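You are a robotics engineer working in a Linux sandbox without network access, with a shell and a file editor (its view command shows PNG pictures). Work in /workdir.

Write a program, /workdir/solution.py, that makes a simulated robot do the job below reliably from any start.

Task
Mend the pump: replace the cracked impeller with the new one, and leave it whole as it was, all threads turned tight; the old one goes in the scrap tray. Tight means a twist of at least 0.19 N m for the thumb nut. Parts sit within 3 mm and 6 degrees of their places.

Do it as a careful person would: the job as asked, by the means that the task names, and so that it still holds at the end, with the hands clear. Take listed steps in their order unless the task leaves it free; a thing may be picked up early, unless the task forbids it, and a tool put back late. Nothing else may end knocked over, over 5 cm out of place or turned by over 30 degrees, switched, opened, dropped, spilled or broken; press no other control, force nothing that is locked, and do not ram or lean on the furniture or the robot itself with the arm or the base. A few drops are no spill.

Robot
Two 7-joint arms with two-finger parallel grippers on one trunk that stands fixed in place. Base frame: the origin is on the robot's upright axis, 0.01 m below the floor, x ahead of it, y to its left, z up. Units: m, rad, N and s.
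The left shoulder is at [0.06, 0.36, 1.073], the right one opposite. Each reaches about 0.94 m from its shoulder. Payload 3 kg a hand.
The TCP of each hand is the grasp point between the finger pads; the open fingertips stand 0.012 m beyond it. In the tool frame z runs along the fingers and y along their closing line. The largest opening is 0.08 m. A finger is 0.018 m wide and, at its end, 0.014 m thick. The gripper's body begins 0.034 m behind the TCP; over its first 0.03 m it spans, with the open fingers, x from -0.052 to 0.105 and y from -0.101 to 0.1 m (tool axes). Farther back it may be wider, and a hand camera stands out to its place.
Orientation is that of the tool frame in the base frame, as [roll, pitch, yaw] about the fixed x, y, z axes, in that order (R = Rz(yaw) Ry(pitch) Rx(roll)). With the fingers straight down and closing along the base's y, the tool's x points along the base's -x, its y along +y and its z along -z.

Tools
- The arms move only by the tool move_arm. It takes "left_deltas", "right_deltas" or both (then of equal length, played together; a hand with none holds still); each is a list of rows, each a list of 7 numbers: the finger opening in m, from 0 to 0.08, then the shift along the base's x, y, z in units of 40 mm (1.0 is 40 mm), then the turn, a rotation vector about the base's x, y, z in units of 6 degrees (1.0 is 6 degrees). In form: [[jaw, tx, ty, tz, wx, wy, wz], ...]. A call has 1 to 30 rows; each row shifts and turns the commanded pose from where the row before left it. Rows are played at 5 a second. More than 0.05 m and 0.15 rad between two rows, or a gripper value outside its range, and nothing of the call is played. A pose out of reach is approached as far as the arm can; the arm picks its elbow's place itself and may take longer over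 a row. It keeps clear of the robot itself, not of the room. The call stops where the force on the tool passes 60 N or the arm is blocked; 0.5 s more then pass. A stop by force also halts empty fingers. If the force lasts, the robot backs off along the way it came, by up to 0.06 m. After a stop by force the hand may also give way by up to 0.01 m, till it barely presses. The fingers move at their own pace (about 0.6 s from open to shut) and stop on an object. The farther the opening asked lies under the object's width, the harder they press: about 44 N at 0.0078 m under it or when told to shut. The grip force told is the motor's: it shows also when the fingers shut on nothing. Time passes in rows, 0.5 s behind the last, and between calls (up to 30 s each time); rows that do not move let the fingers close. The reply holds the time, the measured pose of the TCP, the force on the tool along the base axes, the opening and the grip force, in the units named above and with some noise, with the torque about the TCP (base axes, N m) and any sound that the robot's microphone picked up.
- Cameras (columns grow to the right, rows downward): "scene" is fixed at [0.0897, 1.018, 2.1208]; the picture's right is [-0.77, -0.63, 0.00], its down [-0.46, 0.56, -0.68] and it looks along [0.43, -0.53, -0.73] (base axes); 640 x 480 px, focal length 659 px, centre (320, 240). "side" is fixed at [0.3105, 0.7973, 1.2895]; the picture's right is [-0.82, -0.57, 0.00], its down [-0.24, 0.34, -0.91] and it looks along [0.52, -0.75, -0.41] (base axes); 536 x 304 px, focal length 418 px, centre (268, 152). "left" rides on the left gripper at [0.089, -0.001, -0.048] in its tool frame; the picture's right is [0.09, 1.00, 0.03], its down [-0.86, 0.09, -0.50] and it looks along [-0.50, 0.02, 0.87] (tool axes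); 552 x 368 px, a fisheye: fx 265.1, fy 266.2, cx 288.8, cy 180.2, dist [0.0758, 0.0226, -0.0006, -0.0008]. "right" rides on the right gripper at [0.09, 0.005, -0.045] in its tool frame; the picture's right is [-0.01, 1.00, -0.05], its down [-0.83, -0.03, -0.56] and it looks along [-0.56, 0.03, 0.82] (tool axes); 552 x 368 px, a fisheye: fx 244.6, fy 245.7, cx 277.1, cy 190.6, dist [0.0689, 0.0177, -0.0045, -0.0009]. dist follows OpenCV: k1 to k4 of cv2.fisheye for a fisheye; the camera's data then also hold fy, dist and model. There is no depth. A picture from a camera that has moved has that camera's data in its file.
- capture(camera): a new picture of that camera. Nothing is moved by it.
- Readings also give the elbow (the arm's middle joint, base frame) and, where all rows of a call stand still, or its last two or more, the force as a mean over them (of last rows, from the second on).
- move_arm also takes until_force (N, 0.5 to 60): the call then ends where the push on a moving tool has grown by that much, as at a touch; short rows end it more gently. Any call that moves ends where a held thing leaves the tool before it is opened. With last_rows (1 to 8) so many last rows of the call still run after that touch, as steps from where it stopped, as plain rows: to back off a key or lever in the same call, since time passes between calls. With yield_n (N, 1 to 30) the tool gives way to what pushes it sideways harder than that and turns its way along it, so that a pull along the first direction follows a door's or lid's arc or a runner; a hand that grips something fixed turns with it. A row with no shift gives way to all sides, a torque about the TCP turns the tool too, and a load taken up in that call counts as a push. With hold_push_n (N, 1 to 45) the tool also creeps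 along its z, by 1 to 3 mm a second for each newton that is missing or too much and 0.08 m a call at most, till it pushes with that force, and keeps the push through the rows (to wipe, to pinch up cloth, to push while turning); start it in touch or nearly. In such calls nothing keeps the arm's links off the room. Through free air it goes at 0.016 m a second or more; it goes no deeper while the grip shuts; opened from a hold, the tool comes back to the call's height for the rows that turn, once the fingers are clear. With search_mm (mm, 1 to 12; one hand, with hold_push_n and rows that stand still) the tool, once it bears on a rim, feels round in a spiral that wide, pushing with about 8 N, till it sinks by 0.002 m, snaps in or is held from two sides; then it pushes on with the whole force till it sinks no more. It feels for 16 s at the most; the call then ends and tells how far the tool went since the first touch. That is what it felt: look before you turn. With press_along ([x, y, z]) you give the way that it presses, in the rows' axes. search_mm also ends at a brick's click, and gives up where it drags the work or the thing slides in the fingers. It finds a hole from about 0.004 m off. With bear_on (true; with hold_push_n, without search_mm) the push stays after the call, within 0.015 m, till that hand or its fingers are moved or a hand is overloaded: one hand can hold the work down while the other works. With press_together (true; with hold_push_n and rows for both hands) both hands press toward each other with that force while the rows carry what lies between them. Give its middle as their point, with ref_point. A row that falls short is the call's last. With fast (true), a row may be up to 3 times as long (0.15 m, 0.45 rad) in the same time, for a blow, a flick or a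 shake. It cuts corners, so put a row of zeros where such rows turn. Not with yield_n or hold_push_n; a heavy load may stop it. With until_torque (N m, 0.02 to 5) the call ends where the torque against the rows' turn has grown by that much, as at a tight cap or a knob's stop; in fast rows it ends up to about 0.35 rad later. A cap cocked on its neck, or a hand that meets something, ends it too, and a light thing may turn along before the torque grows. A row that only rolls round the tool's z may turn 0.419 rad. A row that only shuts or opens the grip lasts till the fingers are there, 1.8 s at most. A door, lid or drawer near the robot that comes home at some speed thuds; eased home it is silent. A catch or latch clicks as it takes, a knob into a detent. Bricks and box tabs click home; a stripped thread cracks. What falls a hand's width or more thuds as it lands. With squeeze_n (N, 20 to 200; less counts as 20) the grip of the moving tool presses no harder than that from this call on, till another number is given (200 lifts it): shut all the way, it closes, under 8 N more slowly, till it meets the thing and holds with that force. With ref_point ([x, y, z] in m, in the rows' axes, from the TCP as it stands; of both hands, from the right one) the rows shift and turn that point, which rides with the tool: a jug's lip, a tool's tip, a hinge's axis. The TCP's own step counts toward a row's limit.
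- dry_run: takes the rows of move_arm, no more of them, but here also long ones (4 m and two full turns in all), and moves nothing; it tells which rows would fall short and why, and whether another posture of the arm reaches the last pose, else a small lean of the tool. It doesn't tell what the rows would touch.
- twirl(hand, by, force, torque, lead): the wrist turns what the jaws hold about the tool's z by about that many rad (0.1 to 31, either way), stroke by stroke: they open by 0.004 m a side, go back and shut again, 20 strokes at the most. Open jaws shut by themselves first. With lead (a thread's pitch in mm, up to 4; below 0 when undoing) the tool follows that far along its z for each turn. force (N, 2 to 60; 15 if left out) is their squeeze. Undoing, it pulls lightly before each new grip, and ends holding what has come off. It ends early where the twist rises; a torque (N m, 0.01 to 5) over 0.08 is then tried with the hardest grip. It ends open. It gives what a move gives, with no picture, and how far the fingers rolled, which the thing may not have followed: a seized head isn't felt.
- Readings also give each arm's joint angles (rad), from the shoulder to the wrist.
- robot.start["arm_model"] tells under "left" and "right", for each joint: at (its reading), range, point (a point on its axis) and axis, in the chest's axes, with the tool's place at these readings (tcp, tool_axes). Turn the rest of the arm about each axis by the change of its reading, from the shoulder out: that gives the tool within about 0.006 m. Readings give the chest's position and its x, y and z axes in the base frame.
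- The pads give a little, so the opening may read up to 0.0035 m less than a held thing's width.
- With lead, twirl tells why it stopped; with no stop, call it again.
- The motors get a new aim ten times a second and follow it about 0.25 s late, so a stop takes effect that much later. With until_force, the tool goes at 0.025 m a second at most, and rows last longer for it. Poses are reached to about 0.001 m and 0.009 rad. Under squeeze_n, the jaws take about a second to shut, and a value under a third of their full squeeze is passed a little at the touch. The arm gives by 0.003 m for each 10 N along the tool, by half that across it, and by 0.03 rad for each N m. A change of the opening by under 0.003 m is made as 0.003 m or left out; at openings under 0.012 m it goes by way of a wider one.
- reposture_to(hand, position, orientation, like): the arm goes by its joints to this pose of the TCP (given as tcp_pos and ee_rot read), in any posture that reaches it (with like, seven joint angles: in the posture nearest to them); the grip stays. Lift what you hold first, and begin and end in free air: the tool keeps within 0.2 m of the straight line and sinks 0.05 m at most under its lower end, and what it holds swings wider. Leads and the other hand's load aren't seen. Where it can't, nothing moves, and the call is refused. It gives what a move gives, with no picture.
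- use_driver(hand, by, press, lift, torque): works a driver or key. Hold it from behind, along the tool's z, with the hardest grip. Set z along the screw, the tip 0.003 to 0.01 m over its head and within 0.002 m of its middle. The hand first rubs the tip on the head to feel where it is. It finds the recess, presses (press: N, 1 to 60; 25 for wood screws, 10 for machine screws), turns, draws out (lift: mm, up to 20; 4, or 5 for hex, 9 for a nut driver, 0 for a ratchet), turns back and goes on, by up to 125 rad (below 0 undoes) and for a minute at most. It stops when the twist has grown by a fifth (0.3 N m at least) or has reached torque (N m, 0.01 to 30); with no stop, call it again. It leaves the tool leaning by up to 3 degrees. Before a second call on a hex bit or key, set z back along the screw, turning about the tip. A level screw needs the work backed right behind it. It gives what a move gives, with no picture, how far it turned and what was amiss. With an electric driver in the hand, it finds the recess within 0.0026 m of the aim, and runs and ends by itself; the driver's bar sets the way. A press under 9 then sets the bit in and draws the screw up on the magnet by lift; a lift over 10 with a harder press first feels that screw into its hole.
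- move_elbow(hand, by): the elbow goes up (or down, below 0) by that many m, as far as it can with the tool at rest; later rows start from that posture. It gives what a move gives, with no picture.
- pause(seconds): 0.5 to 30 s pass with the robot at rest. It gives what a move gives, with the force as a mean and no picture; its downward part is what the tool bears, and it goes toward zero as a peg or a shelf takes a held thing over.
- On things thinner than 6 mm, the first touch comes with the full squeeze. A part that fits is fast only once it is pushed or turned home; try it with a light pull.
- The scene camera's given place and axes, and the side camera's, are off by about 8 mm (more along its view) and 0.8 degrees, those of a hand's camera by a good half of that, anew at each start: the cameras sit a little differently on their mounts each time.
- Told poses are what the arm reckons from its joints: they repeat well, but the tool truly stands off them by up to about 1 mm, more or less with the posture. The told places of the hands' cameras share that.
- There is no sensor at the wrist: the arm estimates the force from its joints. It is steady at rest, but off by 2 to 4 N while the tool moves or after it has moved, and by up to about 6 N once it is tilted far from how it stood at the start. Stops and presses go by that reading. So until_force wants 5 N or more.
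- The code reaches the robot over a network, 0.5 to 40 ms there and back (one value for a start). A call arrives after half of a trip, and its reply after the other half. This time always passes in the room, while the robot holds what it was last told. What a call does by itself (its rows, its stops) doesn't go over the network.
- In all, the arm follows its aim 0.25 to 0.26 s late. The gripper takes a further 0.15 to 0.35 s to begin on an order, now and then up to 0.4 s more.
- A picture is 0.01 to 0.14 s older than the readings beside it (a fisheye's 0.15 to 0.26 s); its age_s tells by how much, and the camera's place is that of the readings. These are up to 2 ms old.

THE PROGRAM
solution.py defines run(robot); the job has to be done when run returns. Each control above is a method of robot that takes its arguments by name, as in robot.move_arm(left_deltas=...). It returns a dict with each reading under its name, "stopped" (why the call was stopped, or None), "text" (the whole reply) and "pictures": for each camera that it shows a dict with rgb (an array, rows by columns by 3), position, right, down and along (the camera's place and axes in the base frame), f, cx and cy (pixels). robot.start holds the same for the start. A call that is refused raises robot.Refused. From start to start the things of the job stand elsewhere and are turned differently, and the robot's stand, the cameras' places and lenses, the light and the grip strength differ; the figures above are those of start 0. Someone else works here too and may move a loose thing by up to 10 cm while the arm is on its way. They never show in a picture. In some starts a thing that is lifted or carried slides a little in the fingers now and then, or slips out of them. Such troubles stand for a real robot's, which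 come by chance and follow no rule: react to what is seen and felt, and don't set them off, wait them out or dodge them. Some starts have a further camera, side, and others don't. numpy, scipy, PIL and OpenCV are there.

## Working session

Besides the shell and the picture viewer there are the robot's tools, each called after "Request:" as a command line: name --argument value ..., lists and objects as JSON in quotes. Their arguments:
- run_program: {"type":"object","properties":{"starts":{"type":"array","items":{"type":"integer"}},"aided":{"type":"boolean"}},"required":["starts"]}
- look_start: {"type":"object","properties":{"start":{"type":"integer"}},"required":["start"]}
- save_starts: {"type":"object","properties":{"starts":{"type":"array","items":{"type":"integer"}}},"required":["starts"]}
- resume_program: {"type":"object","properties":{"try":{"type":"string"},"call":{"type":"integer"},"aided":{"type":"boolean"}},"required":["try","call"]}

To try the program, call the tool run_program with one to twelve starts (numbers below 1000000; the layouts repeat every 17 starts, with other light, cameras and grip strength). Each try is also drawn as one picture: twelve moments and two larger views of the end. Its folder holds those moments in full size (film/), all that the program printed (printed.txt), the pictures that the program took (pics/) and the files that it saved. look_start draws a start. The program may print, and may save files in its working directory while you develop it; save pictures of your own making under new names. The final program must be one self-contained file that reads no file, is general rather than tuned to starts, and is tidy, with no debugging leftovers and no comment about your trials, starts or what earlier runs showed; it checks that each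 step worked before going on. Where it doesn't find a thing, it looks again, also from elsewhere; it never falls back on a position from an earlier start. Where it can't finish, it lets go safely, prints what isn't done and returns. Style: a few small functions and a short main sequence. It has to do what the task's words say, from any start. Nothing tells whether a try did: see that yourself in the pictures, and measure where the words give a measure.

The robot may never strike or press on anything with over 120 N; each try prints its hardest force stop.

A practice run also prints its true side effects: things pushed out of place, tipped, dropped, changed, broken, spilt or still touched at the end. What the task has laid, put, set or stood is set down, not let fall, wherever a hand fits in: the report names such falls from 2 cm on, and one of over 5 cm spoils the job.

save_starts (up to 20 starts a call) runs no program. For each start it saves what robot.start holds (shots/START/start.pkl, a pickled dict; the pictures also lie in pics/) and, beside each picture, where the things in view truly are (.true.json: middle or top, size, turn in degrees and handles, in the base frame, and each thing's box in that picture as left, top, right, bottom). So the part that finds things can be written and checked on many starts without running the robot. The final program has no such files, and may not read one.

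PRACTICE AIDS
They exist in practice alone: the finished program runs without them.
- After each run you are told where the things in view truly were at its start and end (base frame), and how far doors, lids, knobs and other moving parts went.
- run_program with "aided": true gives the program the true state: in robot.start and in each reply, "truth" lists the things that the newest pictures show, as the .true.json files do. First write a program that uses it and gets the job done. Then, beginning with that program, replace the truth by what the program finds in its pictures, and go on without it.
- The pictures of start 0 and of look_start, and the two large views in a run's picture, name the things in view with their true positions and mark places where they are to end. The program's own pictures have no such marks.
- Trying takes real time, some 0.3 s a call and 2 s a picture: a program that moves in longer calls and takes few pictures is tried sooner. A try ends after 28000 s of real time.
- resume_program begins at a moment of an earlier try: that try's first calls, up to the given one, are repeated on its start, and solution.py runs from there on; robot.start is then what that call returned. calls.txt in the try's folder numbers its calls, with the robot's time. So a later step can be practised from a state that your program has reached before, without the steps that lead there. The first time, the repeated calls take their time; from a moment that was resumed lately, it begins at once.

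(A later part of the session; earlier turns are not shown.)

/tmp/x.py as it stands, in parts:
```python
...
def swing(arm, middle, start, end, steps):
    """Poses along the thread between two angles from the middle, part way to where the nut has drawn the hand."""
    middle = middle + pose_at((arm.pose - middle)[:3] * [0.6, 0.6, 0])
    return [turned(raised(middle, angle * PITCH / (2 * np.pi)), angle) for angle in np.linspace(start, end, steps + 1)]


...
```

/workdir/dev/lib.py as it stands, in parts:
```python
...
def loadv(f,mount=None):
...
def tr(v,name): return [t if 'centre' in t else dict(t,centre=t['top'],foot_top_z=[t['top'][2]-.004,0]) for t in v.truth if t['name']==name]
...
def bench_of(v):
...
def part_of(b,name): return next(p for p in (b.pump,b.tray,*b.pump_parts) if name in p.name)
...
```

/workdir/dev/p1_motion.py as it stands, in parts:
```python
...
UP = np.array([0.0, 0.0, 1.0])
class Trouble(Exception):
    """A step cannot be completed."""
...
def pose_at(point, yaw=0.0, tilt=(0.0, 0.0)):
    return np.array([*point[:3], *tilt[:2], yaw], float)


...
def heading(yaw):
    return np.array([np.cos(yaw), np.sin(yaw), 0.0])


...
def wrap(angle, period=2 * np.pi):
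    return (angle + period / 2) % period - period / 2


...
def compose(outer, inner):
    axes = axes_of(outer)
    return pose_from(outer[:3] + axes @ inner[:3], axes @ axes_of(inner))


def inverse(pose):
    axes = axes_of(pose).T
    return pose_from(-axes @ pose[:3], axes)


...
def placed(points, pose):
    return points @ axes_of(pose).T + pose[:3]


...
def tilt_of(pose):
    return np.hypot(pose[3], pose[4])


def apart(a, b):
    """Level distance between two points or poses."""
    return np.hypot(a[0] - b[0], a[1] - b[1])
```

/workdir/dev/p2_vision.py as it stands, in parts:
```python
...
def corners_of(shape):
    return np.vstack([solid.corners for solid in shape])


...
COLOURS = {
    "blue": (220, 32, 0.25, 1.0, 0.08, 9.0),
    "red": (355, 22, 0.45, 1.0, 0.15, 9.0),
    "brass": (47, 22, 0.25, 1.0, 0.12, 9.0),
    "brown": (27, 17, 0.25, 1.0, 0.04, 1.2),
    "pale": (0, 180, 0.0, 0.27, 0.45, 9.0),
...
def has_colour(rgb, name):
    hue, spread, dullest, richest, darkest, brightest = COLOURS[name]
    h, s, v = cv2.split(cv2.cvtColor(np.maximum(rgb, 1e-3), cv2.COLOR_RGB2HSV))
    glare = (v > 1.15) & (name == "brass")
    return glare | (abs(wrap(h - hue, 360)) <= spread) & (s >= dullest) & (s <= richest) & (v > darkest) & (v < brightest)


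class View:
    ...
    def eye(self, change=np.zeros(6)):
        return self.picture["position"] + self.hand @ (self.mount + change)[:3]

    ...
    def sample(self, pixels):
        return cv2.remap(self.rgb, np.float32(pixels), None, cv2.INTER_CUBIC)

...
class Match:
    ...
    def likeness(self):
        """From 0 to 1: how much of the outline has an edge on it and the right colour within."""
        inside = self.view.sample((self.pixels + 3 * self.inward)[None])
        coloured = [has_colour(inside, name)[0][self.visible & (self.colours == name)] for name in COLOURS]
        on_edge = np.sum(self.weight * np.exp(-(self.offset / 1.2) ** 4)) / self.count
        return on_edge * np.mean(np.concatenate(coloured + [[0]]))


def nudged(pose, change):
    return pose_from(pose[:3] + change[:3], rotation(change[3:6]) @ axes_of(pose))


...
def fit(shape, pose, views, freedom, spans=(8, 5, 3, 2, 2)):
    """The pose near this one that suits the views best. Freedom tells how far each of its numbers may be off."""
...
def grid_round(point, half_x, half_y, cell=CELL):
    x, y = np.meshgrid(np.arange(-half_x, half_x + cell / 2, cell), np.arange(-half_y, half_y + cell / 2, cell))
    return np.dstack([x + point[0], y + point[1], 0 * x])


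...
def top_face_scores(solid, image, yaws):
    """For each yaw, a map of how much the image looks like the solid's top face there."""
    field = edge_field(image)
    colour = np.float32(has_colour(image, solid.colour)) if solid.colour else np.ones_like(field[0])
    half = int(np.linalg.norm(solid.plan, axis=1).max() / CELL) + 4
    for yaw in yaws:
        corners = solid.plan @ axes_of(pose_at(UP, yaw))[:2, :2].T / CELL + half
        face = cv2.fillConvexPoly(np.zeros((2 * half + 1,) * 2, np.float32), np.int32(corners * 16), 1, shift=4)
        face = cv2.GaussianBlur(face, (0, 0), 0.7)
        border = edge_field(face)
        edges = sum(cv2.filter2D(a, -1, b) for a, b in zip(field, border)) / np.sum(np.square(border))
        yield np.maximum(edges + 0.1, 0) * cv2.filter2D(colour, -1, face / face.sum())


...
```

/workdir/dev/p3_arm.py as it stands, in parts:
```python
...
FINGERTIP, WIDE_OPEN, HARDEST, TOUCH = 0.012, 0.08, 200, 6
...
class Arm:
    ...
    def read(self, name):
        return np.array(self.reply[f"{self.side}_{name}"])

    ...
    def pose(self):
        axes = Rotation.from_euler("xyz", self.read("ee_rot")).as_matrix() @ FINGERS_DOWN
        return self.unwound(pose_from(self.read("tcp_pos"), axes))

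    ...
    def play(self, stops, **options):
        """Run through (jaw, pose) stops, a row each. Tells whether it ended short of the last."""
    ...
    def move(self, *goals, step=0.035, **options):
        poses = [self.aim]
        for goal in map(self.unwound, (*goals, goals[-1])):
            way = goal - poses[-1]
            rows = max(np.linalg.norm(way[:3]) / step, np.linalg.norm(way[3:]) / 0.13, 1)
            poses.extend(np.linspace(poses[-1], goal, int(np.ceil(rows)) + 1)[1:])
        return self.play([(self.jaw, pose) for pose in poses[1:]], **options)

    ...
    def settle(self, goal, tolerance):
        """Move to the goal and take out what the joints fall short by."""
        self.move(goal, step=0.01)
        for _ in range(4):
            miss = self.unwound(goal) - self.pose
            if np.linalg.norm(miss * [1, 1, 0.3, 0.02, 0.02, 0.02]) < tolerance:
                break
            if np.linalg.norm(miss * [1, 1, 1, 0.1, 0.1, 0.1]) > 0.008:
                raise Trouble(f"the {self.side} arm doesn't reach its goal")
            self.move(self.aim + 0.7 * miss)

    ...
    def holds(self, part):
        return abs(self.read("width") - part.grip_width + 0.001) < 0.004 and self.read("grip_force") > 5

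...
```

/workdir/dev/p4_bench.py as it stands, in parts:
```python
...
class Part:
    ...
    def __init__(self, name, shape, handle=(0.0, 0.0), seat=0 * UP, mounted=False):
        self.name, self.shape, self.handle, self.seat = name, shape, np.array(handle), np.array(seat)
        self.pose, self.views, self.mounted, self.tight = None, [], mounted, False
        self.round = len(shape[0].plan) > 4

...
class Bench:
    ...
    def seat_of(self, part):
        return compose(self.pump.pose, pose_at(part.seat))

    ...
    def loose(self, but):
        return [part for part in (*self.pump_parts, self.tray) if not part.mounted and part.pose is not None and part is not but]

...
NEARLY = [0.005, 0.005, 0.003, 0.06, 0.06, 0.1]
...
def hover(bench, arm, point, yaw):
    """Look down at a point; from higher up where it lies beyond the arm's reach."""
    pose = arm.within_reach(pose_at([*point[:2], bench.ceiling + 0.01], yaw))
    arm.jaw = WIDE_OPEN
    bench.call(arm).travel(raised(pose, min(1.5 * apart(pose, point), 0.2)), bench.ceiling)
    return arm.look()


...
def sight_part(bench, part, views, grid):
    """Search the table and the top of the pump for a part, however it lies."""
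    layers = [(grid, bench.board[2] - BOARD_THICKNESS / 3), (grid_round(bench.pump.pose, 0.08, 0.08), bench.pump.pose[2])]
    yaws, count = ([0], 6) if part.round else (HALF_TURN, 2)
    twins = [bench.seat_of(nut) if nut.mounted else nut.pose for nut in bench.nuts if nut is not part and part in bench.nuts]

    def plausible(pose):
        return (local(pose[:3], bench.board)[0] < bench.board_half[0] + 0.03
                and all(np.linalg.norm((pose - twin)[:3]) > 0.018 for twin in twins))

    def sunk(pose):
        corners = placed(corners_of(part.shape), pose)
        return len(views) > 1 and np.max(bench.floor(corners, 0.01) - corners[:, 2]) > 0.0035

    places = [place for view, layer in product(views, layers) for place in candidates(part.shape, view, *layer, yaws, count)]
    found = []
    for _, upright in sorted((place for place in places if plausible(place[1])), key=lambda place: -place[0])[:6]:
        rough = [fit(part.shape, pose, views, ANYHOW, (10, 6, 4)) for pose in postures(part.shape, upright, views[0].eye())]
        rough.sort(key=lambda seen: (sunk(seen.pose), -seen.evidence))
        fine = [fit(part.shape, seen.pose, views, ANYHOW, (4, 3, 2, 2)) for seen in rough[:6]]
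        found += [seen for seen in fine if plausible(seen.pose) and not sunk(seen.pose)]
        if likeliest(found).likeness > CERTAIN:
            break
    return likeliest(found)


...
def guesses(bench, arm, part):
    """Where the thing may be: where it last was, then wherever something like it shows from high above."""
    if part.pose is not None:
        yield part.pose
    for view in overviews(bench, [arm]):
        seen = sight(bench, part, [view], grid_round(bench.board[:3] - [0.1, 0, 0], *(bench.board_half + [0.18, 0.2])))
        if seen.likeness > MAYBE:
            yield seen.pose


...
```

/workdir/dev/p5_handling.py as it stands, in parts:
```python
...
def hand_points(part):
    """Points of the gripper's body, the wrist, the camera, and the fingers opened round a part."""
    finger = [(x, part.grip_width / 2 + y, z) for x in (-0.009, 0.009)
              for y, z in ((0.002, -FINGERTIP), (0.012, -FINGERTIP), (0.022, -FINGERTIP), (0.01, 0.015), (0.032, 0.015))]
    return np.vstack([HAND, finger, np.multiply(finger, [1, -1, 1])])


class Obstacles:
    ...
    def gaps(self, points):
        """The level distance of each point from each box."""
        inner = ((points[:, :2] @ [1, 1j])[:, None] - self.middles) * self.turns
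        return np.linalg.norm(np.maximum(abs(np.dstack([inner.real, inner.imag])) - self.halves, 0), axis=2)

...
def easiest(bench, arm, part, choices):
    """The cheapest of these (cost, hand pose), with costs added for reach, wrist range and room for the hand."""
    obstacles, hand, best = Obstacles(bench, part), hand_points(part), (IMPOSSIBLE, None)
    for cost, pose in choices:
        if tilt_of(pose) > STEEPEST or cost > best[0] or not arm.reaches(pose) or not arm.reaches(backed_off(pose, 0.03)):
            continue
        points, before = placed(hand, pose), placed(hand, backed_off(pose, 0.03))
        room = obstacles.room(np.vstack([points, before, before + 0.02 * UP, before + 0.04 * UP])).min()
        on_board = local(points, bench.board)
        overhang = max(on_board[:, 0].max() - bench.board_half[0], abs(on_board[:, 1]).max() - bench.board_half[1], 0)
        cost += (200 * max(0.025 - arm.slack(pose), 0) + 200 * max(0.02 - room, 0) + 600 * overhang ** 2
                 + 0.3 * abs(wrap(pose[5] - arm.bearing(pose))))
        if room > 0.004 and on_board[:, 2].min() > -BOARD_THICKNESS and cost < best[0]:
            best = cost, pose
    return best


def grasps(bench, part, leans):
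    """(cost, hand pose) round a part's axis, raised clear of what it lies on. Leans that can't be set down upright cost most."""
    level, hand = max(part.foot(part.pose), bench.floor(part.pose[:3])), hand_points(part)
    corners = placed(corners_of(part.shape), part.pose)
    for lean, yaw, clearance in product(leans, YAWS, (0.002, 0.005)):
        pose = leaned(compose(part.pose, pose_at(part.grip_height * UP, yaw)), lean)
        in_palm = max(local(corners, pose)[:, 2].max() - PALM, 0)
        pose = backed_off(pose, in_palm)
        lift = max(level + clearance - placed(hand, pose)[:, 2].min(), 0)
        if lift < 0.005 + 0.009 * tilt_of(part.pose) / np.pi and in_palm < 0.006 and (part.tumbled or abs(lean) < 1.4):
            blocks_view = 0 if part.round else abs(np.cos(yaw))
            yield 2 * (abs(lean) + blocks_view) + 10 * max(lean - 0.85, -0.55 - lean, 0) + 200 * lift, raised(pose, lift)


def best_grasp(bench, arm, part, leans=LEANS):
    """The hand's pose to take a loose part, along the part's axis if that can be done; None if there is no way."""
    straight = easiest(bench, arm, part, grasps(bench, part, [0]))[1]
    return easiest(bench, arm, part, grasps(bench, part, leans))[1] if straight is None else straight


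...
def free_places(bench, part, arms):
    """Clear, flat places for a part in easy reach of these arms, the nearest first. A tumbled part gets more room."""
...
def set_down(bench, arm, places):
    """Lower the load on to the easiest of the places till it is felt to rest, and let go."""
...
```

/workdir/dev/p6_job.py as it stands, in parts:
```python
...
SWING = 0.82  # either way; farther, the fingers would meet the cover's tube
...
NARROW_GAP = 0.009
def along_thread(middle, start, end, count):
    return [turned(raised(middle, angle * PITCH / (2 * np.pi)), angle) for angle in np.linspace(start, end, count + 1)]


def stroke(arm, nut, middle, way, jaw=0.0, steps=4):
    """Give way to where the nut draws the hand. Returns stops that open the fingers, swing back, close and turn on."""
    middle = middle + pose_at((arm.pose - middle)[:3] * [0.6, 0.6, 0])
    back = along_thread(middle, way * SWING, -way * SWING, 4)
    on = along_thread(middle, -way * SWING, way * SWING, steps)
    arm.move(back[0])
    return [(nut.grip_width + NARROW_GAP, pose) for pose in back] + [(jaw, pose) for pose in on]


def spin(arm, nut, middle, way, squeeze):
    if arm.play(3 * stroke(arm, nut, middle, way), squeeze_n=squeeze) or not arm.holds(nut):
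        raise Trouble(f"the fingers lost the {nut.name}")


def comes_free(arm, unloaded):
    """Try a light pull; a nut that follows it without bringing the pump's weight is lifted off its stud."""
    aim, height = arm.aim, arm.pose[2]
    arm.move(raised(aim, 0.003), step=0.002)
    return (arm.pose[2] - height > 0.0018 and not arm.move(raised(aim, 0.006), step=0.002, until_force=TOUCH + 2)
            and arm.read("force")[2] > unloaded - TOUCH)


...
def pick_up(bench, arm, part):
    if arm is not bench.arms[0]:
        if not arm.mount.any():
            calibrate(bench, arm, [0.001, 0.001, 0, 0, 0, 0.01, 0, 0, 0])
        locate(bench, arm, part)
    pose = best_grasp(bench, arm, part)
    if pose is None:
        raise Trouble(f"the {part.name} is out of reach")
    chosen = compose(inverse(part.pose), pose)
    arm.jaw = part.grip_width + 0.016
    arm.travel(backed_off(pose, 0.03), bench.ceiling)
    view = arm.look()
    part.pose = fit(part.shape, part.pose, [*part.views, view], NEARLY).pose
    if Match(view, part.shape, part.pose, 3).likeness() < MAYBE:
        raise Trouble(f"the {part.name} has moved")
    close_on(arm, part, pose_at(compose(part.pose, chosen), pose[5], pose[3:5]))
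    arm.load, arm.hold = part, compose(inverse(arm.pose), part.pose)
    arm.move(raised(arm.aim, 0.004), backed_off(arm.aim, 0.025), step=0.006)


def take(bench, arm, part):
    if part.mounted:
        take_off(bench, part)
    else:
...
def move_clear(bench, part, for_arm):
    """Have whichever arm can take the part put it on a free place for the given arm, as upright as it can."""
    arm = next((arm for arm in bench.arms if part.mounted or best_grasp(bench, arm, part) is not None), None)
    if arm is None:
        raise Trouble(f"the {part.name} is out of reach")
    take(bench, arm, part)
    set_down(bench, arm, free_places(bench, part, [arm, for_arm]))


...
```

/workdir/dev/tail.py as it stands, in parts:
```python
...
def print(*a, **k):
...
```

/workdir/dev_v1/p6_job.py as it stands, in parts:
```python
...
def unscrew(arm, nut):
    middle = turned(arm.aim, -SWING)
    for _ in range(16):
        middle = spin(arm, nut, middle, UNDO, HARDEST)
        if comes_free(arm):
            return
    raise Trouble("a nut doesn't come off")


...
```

```bash
cd /workdir
python - <<'E'
s=open('dev/p6_job.py').read()
a=s.index('def stroke'); b=s.index('def comes_free')
s=s[:a]+'''def stroke(arm, nut, middle, way, jaw=0.0, steps=4):
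    """Turn to the end of the swing. Returns the stops that open the fingers, swing back, close to this jaw and turn on."""
    back = along_thread(middle, way * SWING, -way * SWING, 4)
    on = along_thread(middle, -way * SWING, way * SWING, steps)
    arm.move(back[0])
    return [(nut.grip_width + NARROW_GAP, pose) for pose in back] + [(jaw, pose) for pose in on]


def spin(arm, nut, middle, way, squeeze):
    """Three strokes. A nut off the hand's axis draws the hand aside; from that a better middle pose is returned."""
    if arm.play(3 * stroke(arm, nut, middle, way), squeeze_n=squeeze) or not arm.holds(nut):
        raise Trouble(f"the fingers lost the {nut.name}")
    before, after = (heading(middle[5] + end * way * SWING)[:2] for end in (-1, 1))
    offset = np.linalg.solve(np.eye(2) - np.outer(after, before), (arm.pose - middle)[:2])
    return middle + pose_at([*offset / 2, 0])


'''+s[b:]
s=s.replace("        spin(arm, nut, middle,","        middle = spin(arm, nut, middle,")
s=s.replace('''    arm = next((arm for arm in bench.arms if part.mounted or best_grasp(bench, arm, part) is not None), None)
    if arm is None:
        raise Trouble(f"the {part.name} is out of reach")
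    take(bench, arm, part)
    set_down(bench, arm, free_places(bench, part, [arm, for_arm]))
''','''    neighbours = [other for other in bench.loose(part) if other is not bench.tray and apart(other.pose, part.pose) < 0.1]
    for thing, arm in product([part, *neighbours], bench.arms):
        if thing.mounted or best_grasp(bench, arm, thing) is not None:
            take(bench, arm, thing)
            return set_down(bench, arm, free_places(bench, thing, [arm, for_arm]))
    raise Trouble(f"the {part.name} is out of reach")
''').replace('''"""Have whichever arm can take the part put it on a free place for the given arm, as upright as it can."""''','''"""Have either arm put the part, or else a neighbour that hems it in, on a free place, as upright as it can."""''')
s=s.replace('''    chosen = compose(inverse(part.pose), pose)
''','''    part.grasps_tried.append(pose)
    chosen = compose(inverse(part.pose), pose)
''').replace('''    arm.load, arm.hold = part, compose(inverse(arm.pose), part.pose)
    arm.move(raised''','''    arm.load, arm.hold, part.grasps_tried = part, compose(inverse(arm.pose), part.pose), []
    arm.move(raised''')
open('dev/p6_job.py','w').write(s)

s=open('dev/p5_handling.py').read()
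s=s.replace("for x in (-0.009, 0.009)\n","for x in (-0.009, 0, 0.009)\n")
s=s.replace('''            blocks_view = 0 if part.round else abs(np.cos(yaw))
            yield 2 * (abs(lean) + blocks_view) +''','''            blocks_view = 0 if part.round else abs(np.cos(yaw))
            failures = sum(apart(tried, pose) < 0.02 and abs(wrap(tried[5] - pose[5], np.pi)) < 0.5 for tried in part.grasps_tried)
            yield 2 * (abs(lean) + blocks_view + failures) +''')
s=s.replace('''        """The level distance of each point from each box."""
        inner = ((points[:, :2] @ [1, 1j])[:, None] - self.middles) * self.turns
        return np.linalg.norm(np.maximum(abs(np.dstack([inner.real, inner.imag])) - self.halves, 0), axis=2)''','''        """The level distance of each point from each box; below 0 within it."""
        inner = ((points[:, :2] @ [1, 1j])[:, None] - self.middles) * self.turns
        beyond = abs(np.dstack([inner.real, inner.imag])) - self.halves
        return np.linalg.norm(np.maximum(beyond, 0), axis=2) + np.minimum(beyond.max(axis=2), 0)''')
s=s.replace("+ 200 * max(0.02 - room, 0) +","+ 2e4 * max(0.02 - room, 0) ** 2 +").replace("if room > 0.004 and","if room > -0.001 and")
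open('dev/p5_handling.py','w').write(s)

s=open('dev/p4_bench.py').read()
s=s.replace("self.pose, self.views, self.mounted, self.tight = None, [], mounted, False","self.pose, self.views, self.grasps_tried, self.mounted, self.tight = None, [], [], mounted, False")
s=s.replace("    found = []\n    for _, upright in","    found = [fit(part.shape, bench.seat_of(part), views, NEARLY)]\n    for _, upright in")
s=s.replace('''        yield part.pose
''','''        yield part.pose
    if part in bench.pump_parts:
        yield bench.seat_of(part)
''').replace("where it last was, then wherever","where it last was, at its seat, or wherever")
open('dev/p4_bench.py','w').write(s)

s=open('dev/p3_arm.py').read()
s=s.replace("        self.move(goal, step=0.01)\n","        self.move(goal, step=0.01, until_force=3 * TOUCH)\n")
open('dev/p3_arm.py','w').write(s)

s=open('dev/p2_vision.py').read()
a=s.index('        """From 0 to 1: how'); b=s.index('def nudged')
s=s[:a]+'''        """From 0 to 1: how much of the outline has the right colour within, and an edge or that colour's end on it."""
        bands = self.view.sample(np.array([self.pixels + depth * self.inward for depth in (3, 1.5, -2)]))
        within, near, outside = np.any([has_colour(bands, name) & (self.colours == name) for name in COLOURS], axis=0) & self.visible
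        on_edge = np.maximum(self.weight * np.exp(-(self.offset / 1.2) ** 4), 0.6 * (near & ~outside))
        return on_edge.sum() / self.count * within.sum() / (np.sum(self.visible & self.colours.astype(bool)) + 1)


'''+s[b:]
s=s.replace('''    for yaw in yaws:
        corners = solid.plan''','''    if solid.colour in ("brass", "brown"):  # wide stretches of these are wood
        colour = cv2.morphologyEx(colour, cv2.MORPH_TOPHAT, np.ones((2 * half, 2 * half)))
    for yaw in yaws:
        corners = solid.plan''')
open('dev/p2_vision.py','w').write(s)
E
cat > dev/t11.py <<'E'
# re-run every sight_part of aided runs and compare with the truth:  t11.py run [max per dir/part]
from lib import *
import time,collections
C=[]
for d in sorted(glob.glob(f'/workdir/runs/{sys.argv[1]}')):
    cnt=collections.Counter()
    for l in open(d+'/log.txt'):
        m=re.search(r'sight_part (.*?) \((v[\d v]+)\)',l)
        if m:
            ns=[int(x[1:]) for x in m[2].split()]; cnt[m[1],len(ns)]+=1
            if cnt[m[1],len(ns)]<=int(sys.argv[2]) and ns[0]>9: C.append((d,m[1],ns))
def work(c):
    d,name,ns=c; vs=[loadv(f'{d}/v{n:03d}.pkl') for n in ns]; b=bench_of(vs[-1]); part=part_of(b,name)
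    g=grid_round(vs[0].d['hand'],.14,.14) if len(ns)>1 else grid_round(b.board[:3] - [0.1, 0, 0], *(b.board_half + [0.18, 0.2]))
    s=sight_part(b,part,vs,g); T=tr(vs[0],'thumb nut' if 'nut' in name else 'pump cover' if name=='cover' else name)
    mid=placed(corners_of(part.shape)[:,2].max()/2*UP,s.pose); t=min(T,key=lambda t:np.linalg.norm(t['centre']-mid),default=None)
    e=np.linalg.norm(t['centre']-mid)*1e3 if t else 999
    ok=(e<4 and abs(t['tilt']-np.degrees(tilt_of(s.pose)))<10) if len(ns)>1 else e<30
    return name.split()[-1 if 'nut' in name else 0],len(ns),ok,round(s.likeness*100),'%s:%d'%(d.split('start')[-1],ns[0])+('' if ok or e>30 else '!e%d'%e)
if __name__=='__main__':
    from multiprocessing import Pool
    S=collections.defaultdict(list)
    for r in Pool(2).imap(work,C): S[r[:3]].append(r[3:])
    for k in sorted(S):
        v=sorted(S[k],reverse=not k[2]); print(*k,*['%d(%s)'%x if i<3 else x[0] for i,x in enumerate(v)])
E
cd dev; OMP_NUM_THREADS=1 timeout 570 python t11.py '017*' 4
```

```text
cover 1 True 80(6:59) 88(5:63)
cover 2 False 25(6:57) 17(5:61)
cover 2 True 74(6:60) 80(11:32) 82(12:29) 82 86 89 89 89
cracked 1 False 67(7:51) 58(7:60) 58(7:54) 56 48 41
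cracked 1 True 79(12:40) 80(5:43) 80(7:57) 85
cracked 2 False 55(2:174!e4) 24(5:39) 22(5:41) 21 12 10
cracked 2 True 0(12:38) 40(7:55) 45(12:44) 55 64 65 66 67 68 68 70 89
new 1 True 51(12:138) 60(11:47) 78(7:11) 80 81
new 2 False 29(7:157) 28(11:45) 23(12:136) 16
new 2 True 60(12:153) 61(12:146) 64(12:139) 71 72 72 74 74 78 79 79 81 84
nut 1 False 89(2:29) 58(9:95)
nut 1 True 47(2:37) 60(9:98) 61(9:106) 67 69 70
nut 2 False 37(9:93!e4) 36(9:91!e3) 28(2:30)
nut 2 True 58(11:69) 59(2:27) 63(2:25) 68 71 73 74 74 76 76 76 78 79 84 90 91 92 92 92 92 92 92 93 93 93 94 94 95 97
```

```bash
cd /workdir && ls && cat dev/build.sh && wc -l dev/p*.py && cat dev/p1_motion.py dev/p2_vision.py
```

```text
dev
dev_v1
pics
runs
shots
solution.py
start0
v
#!/bin/bash
# build.sh [final]
cd /workdir; cat dev/p[0-9]_*.py > solution.py
[ "$1" = final ] || cat dev/tail.py $1 >> solution.py
python -c "import solution" && wc -l solution.py
   92 dev/p1_motion.py
  262 dev/p2_vision.py
  132 dev/p3_arm.py
  341 dev/p4_bench.py
  190 dev/p5_handling.py
  298 dev/p6_job.py
 1315 total
"""Replace a pump's cracked impeller: nuts off, cover off, swap, cover on, nuts tight.

A pose is [x, y, z, tilt about x, tilt about y, yaw]: first the yaw, then the tilt.
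A hand with no tilt points straight down; at yaw 0 its camera is on the robot's side.
"""
from collections import namedtuple
from itertools import product

import cv2
import numpy as np
from scipy.spatial import ConvexHull
from scipy.spatial.transform import Rotation

UP = np.array([0.0, 0.0, 1.0])


class Trouble(Exception):
    """A step cannot be completed."""


# ---------------------------------------------------------------- poses

def pose_at(point, yaw=0.0, tilt=(0.0, 0.0)):
    return np.array([*point[:3], *tilt[:2], yaw], float)


def raised(pose, height):
    return pose + [0, 0, height, 0, 0, 0]


def turned(pose, angle):
    return pose + [0, 0, 0, 0, 0, angle]


def heading(yaw):
    return np.array([np.cos(yaw), np.sin(yaw), 0.0])


def unit(vectors):
    return vectors / (np.linalg.norm(vectors, axis=-1, keepdims=True) + 1e-12)


def wrap(angle, period=2 * np.pi):
    return (angle + period / 2) % period - period / 2


def rotation(vector):
    return cv2.Rodrigues(np.float64(vector))[0]


def axes_of(pose):
    return rotation([pose[3], pose[4], 0]) @ rotation([0, 0, pose[5]])


def pose_from(point, axes):
    swing = np.array([-axes[1, 2], axes[0, 2], 0])
    sine = np.linalg.norm(swing)
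    tilt = (swing / sine if sine > 1e-9 else heading(0)) * np.arctan2(sine, axes[2, 2])
    rest = rotation(-tilt) @ axes
    return pose_at(point, np.arctan2(rest[1, 0], rest[0, 0]), tilt)


def compose(outer, inner):
    axes = axes_of(outer)
    return pose_from(outer[:3] + axes @ inner[:3], axes @ axes_of(inner))


def inverse(pose):
    axes = axes_of(pose).T
    return pose_from(-axes @ pose[:3], axes)


def leaned(pose, angle):
    """Turned about its own y axis: for a hand that is the closing line, and the camera comes on top."""
    return compose(pose, pose_at(0 * UP, 0, [0, angle]))


def placed(points, pose):
    return points @ axes_of(pose).T + pose[:3]


def local(points, pose):
    return (points - pose[:3]) @ axes_of(pose)


def tilt_of(pose):
    return np.hypot(pose[3], pose[4])


def apart(a, b):
    """Level distance between two points or poses."""
    return np.hypot(a[0] - b[0], a[1] - b[1])


# ---------------------------------------------------------------- shapes

class Solid:
    """A convex, upright piece of a thing. A flat one stands for the rim of a face or of a hole."""

    def __init__(self, plan, low, high, colour):
        self.plan, self.low, self.high, self.colour = np.array(plan), low, high, colour
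        self.corners = np.array([[x, y, z] for z in {low, high} for x, y in plan])
        self.middle = self.corners.mean(axis=0)
        self.planes = np.unique(ConvexHull(self.corners).equations.round(7), axis=0) if high > low else None

    def changed(self, scale=(1, 1, 1), shift=(0, 0, 0)):
        low, high = np.array([self.low, self.high]) * scale[2] + shift[2]
        return Solid(self.plan * scale[:2] + shift[:2], low, high, self.colour)

    def hides(self, points, eye):
        start = points @ self.planes[:, :3].T + self.planes[:, 3] + 1e-4
        slope = (eye - points) @ self.planes[:, :3].T + 1e-12
        return np.where(slope < 0, -start / slope, 0).max(axis=1) < np.where(slope > 0, -start / slope, 1).min(axis=1)

    def outline(self, eye):
        """Points of the outline as seen from the eye, and the outline's direction at each."""
        sight = unit(self.middle - eye)
        rays = (self.corners - eye) @ rotation(np.pi * unit(sight + UP + [1e-6, 0, 0]))
        ring = self.corners[cv2.convexHull(np.float32(rays[:, :2] / rays[:, 2:]), returnPoints=False)[:, 0]]
        sides = np.roll(ring, -1, axis=0) - ring
        ends = np.cumsum(np.linalg.norm(sides, axis=1))
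        way = np.linspace(0, ends[-1], int(160 * np.sqrt(ends[-1])) + 2)[1:-1]
        side = np.searchsorted(ends, way)
        along = unit(sides[side])
        return ring[side] + sides[side] - along * (ends[side] - way)[:, None], along


def drum(radius, low, high, colour=None, x=0.0):
    return Solid([radius * heading(a)[:2] + [x, 0] for a in np.radians(np.arange(0, 360, 10))], low, high, colour)


def rim(radius, height, x=0.0):
    return drum(radius, height, height, x=x)


def block(length, width, low, high, colour=None, x=0.0, y=0.0):
    return Solid(np.array([[-1, -1], [1, -1], [1, 1], [-1, 1]]) * [length / 2, width / 2] + [x, y], low, high, colour)


def corners_of(shape):
    return np.vstack([solid.corners for solid in shape])


# Proportions of the things; their real size is measured. The housing's origin is the middle of its flange.
STUD_OFFSET, STUD_HEIGHT, PLATE_HEIGHT, FLANGE_HEIGHT, CHAMBER_DEPTH = 0.0521, 0.0187, 0.0059, 0.079, 0.020
BOARD_THICKNESS, TRAY_FLOOR, TRAY_HEIGHT = 0.01, 0.004, 0.026
STUDS = [drum(0.0029, 0, 0.018, x=x) for x in (-STUD_OFFSET, STUD_OFFSET)]
HOUSING = [block(0.1337, 0.0824, -0.0047, 0, "dark"), rim(0.0333, 0), *STUDS]
UNDER_FLANGE = [block(0.158, 0.12, -FLANGE_HEIGHT, -0.073), block(0.096, 0.064, -0.073, -0.005),
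                block(0.05, 0.04, -0.026, -0.005, y=0.052)]
COVER = [block(0.1337, 0.0824, 0.0007, PLATE_HEIGHT, "pale"), drum(0.0192, PLATE_HEIGHT, 0.038), rim(0.013, 0.038),
         rim(0.013, 0.0007)]
NUT = [drum(0.0128, 0.0057, 0.016, "brass"), drum(0.0072, 0, 0.0057, "brass"), rim(0.003, 0.016), rim(0.003, 0)]


def impeller_shape(colour):
    return [drum(0.0276, 0, 0.0035, colour), drum(0.0088, 0.0166, 0.0355, colour), rim(0.0088, 0.0355), rim(0.003, 0)]


# ---------------------------------------------------------------- pictures

# Hue (middle and spread in degrees), then the ranges of saturation and of brightness beside the table's.
COLOURS = {
    "blue": (220, 32, 0.25, 1.0, 0.08, 9.0),
    "red": (355, 22, 0.45, 1.0, 0.15, 9.0),
    "brass": (47, 22, 0.25, 1.0, 0.12, 9.0),
    "brown": (27, 17, 0.25, 1.0, 0.04, 1.2),
    "pale": (0, 180, 0.0, 0.27, 0.45, 9.0),
    "dark": (0, 180, 0.0, 0.42, 0.01, 0.7),
}


def has_colour(rgb, name):
    hue, spread, dullest, richest, darkest, brightest = COLOURS[name]
    h, s, v = cv2.split(cv2.cvtColor(np.maximum(rgb, 1e-3), cv2.COLOR_RGB2HSV))
    glare = (v > 1.15) & (name == "brass")
    return glare | (abs(wrap(h - hue, 360)) <= spread) & (s >= dullest) & (s <= richest) & (v > darkest) & (v < brightest)


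class View:
    """A picture of a hand's fisheye camera. The mount corrects the camera's told place and axes."""

    def __init__(self, picture, hand, opening, mount):
        self.picture, self.hand, self.mount = picture, axes_of(hand), mount
        self.blinds = [(block(0.022, 0.02, -0.013, 0.03, y=side * (opening / 2 + 0.0095)), hand) for side in (-1, 1)]
        rgb = cv2.GaussianBlur(np.float32(picture["rgb"]), (0, 0), 0.7)
        light, dull = rgb.max(axis=2), rgb.min(axis=2)
        whiteness = 2 * dull - light
        self.rgb = rgb / np.maximum(np.median(rgb[whiteness >= np.percentile(whiteness, 75)], axis=0), 1)

    def eye(self, change=np.zeros(6)):
        return self.picture["position"] + self.hand @ (self.mount + change)[:3]

    def project(self, points, change=np.zeros(6)):
        lens = self.picture
        turn = rotation(self.hand @ (self.mount + change)[3:])
        rays = (points - self.eye(change)) @ (turn @ np.transpose([lens["right"], lens["down"], lens["along"]]))
        aside = np.hypot(rays[..., :1], rays[..., 1:2]) + 1e-12
        angle = np.minimum(np.arctan2(aside, rays[..., 2:]), 1.5)
        bent = angle * np.polyval([*lens["dist"][::-1], 1], angle ** 2)
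        return rays[..., :2] * bent / aside * [lens["f"], lens["fy"]] + [lens["cx"], lens["cy"]]

    def sample(self, pixels):
        return cv2.remap(self.rgb, np.float32(pixels), None, cv2.INTER_CUBIC)

    def from_above(self, grid, height):
        return self.sample(self.project(grid + height * UP))

    def shows(self, points, blinds):
        pixels = self.project(points)
        inside = np.all((pixels > 6) & (pixels < np.subtract(self.rgb.shape[1::-1], 7)), axis=1)
        hidden = [solid.hides(local(points, pose), local(self.eye(), pose))
                  for solid, pose in self.blinds + blinds if solid.planes is not None]
        return inside & ~np.any(hidden, axis=0)


class Match:
    """The visible outline of a shape in a view, and for each of its points the likeliest edge within span pixels."""

    def __init__(self, view, shape, pose, span):
        outlines = [solid.outline(local(view.eye(), pose)) for solid in shape]
        points, along = (np.vstack(column) for column in zip(*outlines))
        pixels = view.project(placed(points, pose))
        along = unit(view.project(placed(points + 1e-4 * along, pose)) - pixels)
        inward = along[:, ::-1] * [-1, 1]
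        steps = np.arange(-span - 0.75, span + 0.8, 0.25)
        across = pixels[:, None] + inward[:, None] * steps[:, None]
        before, middle, after = (view.sample(across + along[:, None] * k) for k in (-1.5, 0, 1.5))
        profile = (before + middle + after) / 3
        slope = np.linalg.norm(profile[:, 4:] - profile[:, :-4], axis=2)
        slant = np.linalg.norm(after - before, axis=2)[:, 3:-3] / 3
        peaks = (slope[:, 1:-1] > np.maximum(slope[:, 2:], slope[:, :-2])) * np.maximum(slope[:, 1:-1] - 2.5 * slant, 0)
        peaks /= profile.mean(axis=(1, 2))[:, None] + 0.3
        merit = peaks * np.exp(-(steps[3:-3] / span) ** 2)
        self.view, self.points, self.pixels, self.inward = view, points, pixels, inward
        self.colours = np.repeat([solid.colour for solid in shape], [len(outline[0]) for outline in outlines])
        self.visible = view.shows(placed(points, pose), [(solid, pose) for solid in shape])
        self.count = max(self.visible.sum(), len(points) / 4)
        self.offset = steps[3:-3][merit.argmax(axis=1)]
        self.weight = self.visible * np.clip((peaks[np.arange(len(points)), merit.argmax(axis=1)] - 0.008) / 0.025, 0, 1)

    def likeness(self):
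        """From 0 to 1: how much of the outline has the right colour within, and an edge or that colour's end on it."""
        bands = self.view.sample(np.array([self.pixels + depth * self.inward for depth in (3, 1.5, -2)]))
        within, near, outside = np.any([has_colour(bands, name) & (self.colours == name) for name in COLOURS], axis=0) & self.visible
        on_edge = np.maximum(self.weight * np.exp(-(self.offset / 1.2) ** 4), 0.6 * (near & ~outside))
        return on_edge.sum() / self.count * within.sum() / (np.sum(self.visible & self.colours.astype(bool)) + 1)


def nudged(pose, change):
    return pose_from(pose[:3] + change[:3], rotation(change[3:6]) @ axes_of(pose))


def best_change(matches, pose, freedom, change, tolerance):
    """One step toward the change of pose (6), size (3) and camera mount (6) that lays outlines on their edges."""
    def misses(change):
        moved = nudged(pose, change)
        return np.concatenate([np.sum((m.view.project(placed(m.points * (1 + change[6:9]), moved), change[9:])
                                       - m.pixels) * m.inward, axis=1) - m.offset for m in matches])

    ways = np.eye(15)[np.flatnonzero(freedom)] * np.pad(freedom, (0, 15 - len(freedom)))
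    miss = misses(change)
    slopes = np.array([misses(change + 1e-3 * way) - miss for way in ways]) / 1e-3
    weighted = slopes * np.concatenate([m.weight for m in matches]) / (tolerance ** 2 + miss ** 2) / 9
    pull = weighted @ miss + ways @ change / np.sum(ways ** 2, axis=1)
    return change - np.linalg.solve(weighted @ slopes.T + np.eye(len(ways)), pull) @ ways


Sighting = namedtuple("Sighting", "pose likeness evidence")
CERTAIN, SURE, LIKELY, MAYBE = 0.68, 0.5, 0.42, 0.3


def fit(shape, pose, views, freedom, spans=(8, 5, 3, 2, 2)):
    """The pose near this one that suits the views best. Freedom tells how far each of its numbers may be off."""
    change = np.zeros(15)
    for span in spans:
        matches = [Match(view, shape, nudged(pose, change), span) for view in views]
        for tolerance in (span / 2, span / 4):
            change = best_change(matches, pose, freedom, change, tolerance)
    pose = nudged(pose, change)
    matches = [Match(view, shape, pose, 3) for view in views]
    likeness, count = np.average([m.likeness() for m in matches], weights=[m.count for m in matches], returned=True)
    return Sighting(pose, likeness, (likeness - MAYBE) * count)


def likeliest(sightings):
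    return max(sightings, key=lambda seen: seen.evidence, default=Sighting(None, 0, -np.inf))


# ---------------------------------------------------------------- searching a picture

CELL = 0.002


def grid_round(point, half_x, half_y, cell=CELL):
    x, y = np.meshgrid(np.arange(-half_x, half_x + cell / 2, cell), np.arange(-half_y, half_y + cell / 2, cell))
    return np.dstack([x + point[0], y + point[1], 0 * x])


def edge_field(image):
    """Two maps that tell the direction of edges, whichever side is the brighter."""
    gx, gy = (np.atleast_3d(cv2.Sobel(image, cv2.CV_32F, *order)) for order in ((1, 0), (0, 1)))
    total = np.sum(gx * gx + gy * gy, axis=2) + 0.1
    return np.sum(gx * gx - gy * gy, axis=2) / total, np.sum(2 * gx * gy, axis=2) / total


def top_face_scores(solid, image, yaws):
    """For each yaw, a map of how much the image looks like the solid's top face there."""
    field = edge_field(image)
    colour = np.float32(has_colour(image, solid.colour)) if solid.colour else np.ones_like(field[0])
    half = int(np.linalg.norm(solid.plan, axis=1).max() / CELL) + 4
    if solid.colour in ("brass", "brown"):  # wide stretches of these are wood
        colour = cv2.morphologyEx(colour, cv2.MORPH_TOPHAT, np.ones((2 * half, 2 * half)))
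    for yaw in yaws:
        corners = solid.plan @ axes_of(pose_at(UP, yaw))[:2, :2].T / CELL + half
        face = cv2.fillConvexPoly(np.zeros((2 * half + 1,) * 2, np.float32), np.int32(corners * 16), 1, shift=4)
        face = cv2.GaussianBlur(face, (0, 0), 0.7)
        border = edge_field(face)
        edges = sum(cv2.filter2D(a, -1, b) for a, b in zip(field, border)) / np.sum(np.square(border))
        yield np.maximum(edges + 0.1, 0) * cv2.filter2D(colour, -1, face / face.sum())


def candidates(shape, view, grid, level, yaws, count):
    """(score, pose) of the places on this level where the view looks most like the upright shape."""
    scores = 1
    for solid in shape:
        if np.ptp(solid.plan, axis=0).min() > 0.02 and solid.high >= shape[0].high:
            scores = scores * np.array(list(top_face_scores(solid, view.from_above(grid, level + solid.high), yaws)))
    for _ in range(count):
        yaw, row, column = np.unravel_index(scores.argmax(), scores.shape)
        if scores.max() > 1e-4:
            yield scores.max(), pose_at(grid[row, column] + level * UP, yaws[yaw])
        scores[:, np.linalg.norm(grid - grid[row, column], axis=2) < 0.02] = 0


def postures(shape, upright, eye):
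    """Ways in which the shape may lie tumbled and yet show where the upright one does."""
    sight = placed(shape[0].middle, upright) - eye
    for tilt, way in [(0, 0), (180, 0), *product((25, 55, 90, 125, 150), range(0, 360, 45))]:
        pose = pose_at(0 * UP, upright[5], np.radians(tilt) * heading(upright[5] + np.radians(way)))
        middle = placed(shape[0].middle, pose)
        height = upright[2] + middle[2] - placed(corners_of(shape), pose)[:, 2].min()
        yield pose + pose_at(eye + sight * (height - eye[2]) / sight[2] - middle)


def largest_patch(mask):
    _, labels = cv2.connectedComponents(np.uint8(mask))
    return mask & (labels == np.bincount(labels[mask], minlength=1).argmax())


def rectangle(points, level):
    """Pose and half sides of the least rectangle round the points, with x along its short side."""
    middle, sides, angle = cv2.minAreaRect(np.float32(points[:, :2]))
    return pose_at([*middle, level], np.radians(wrap(angle + 90 * (sides[0] > sides[1]), 180))), np.sort(sides) / 2
```

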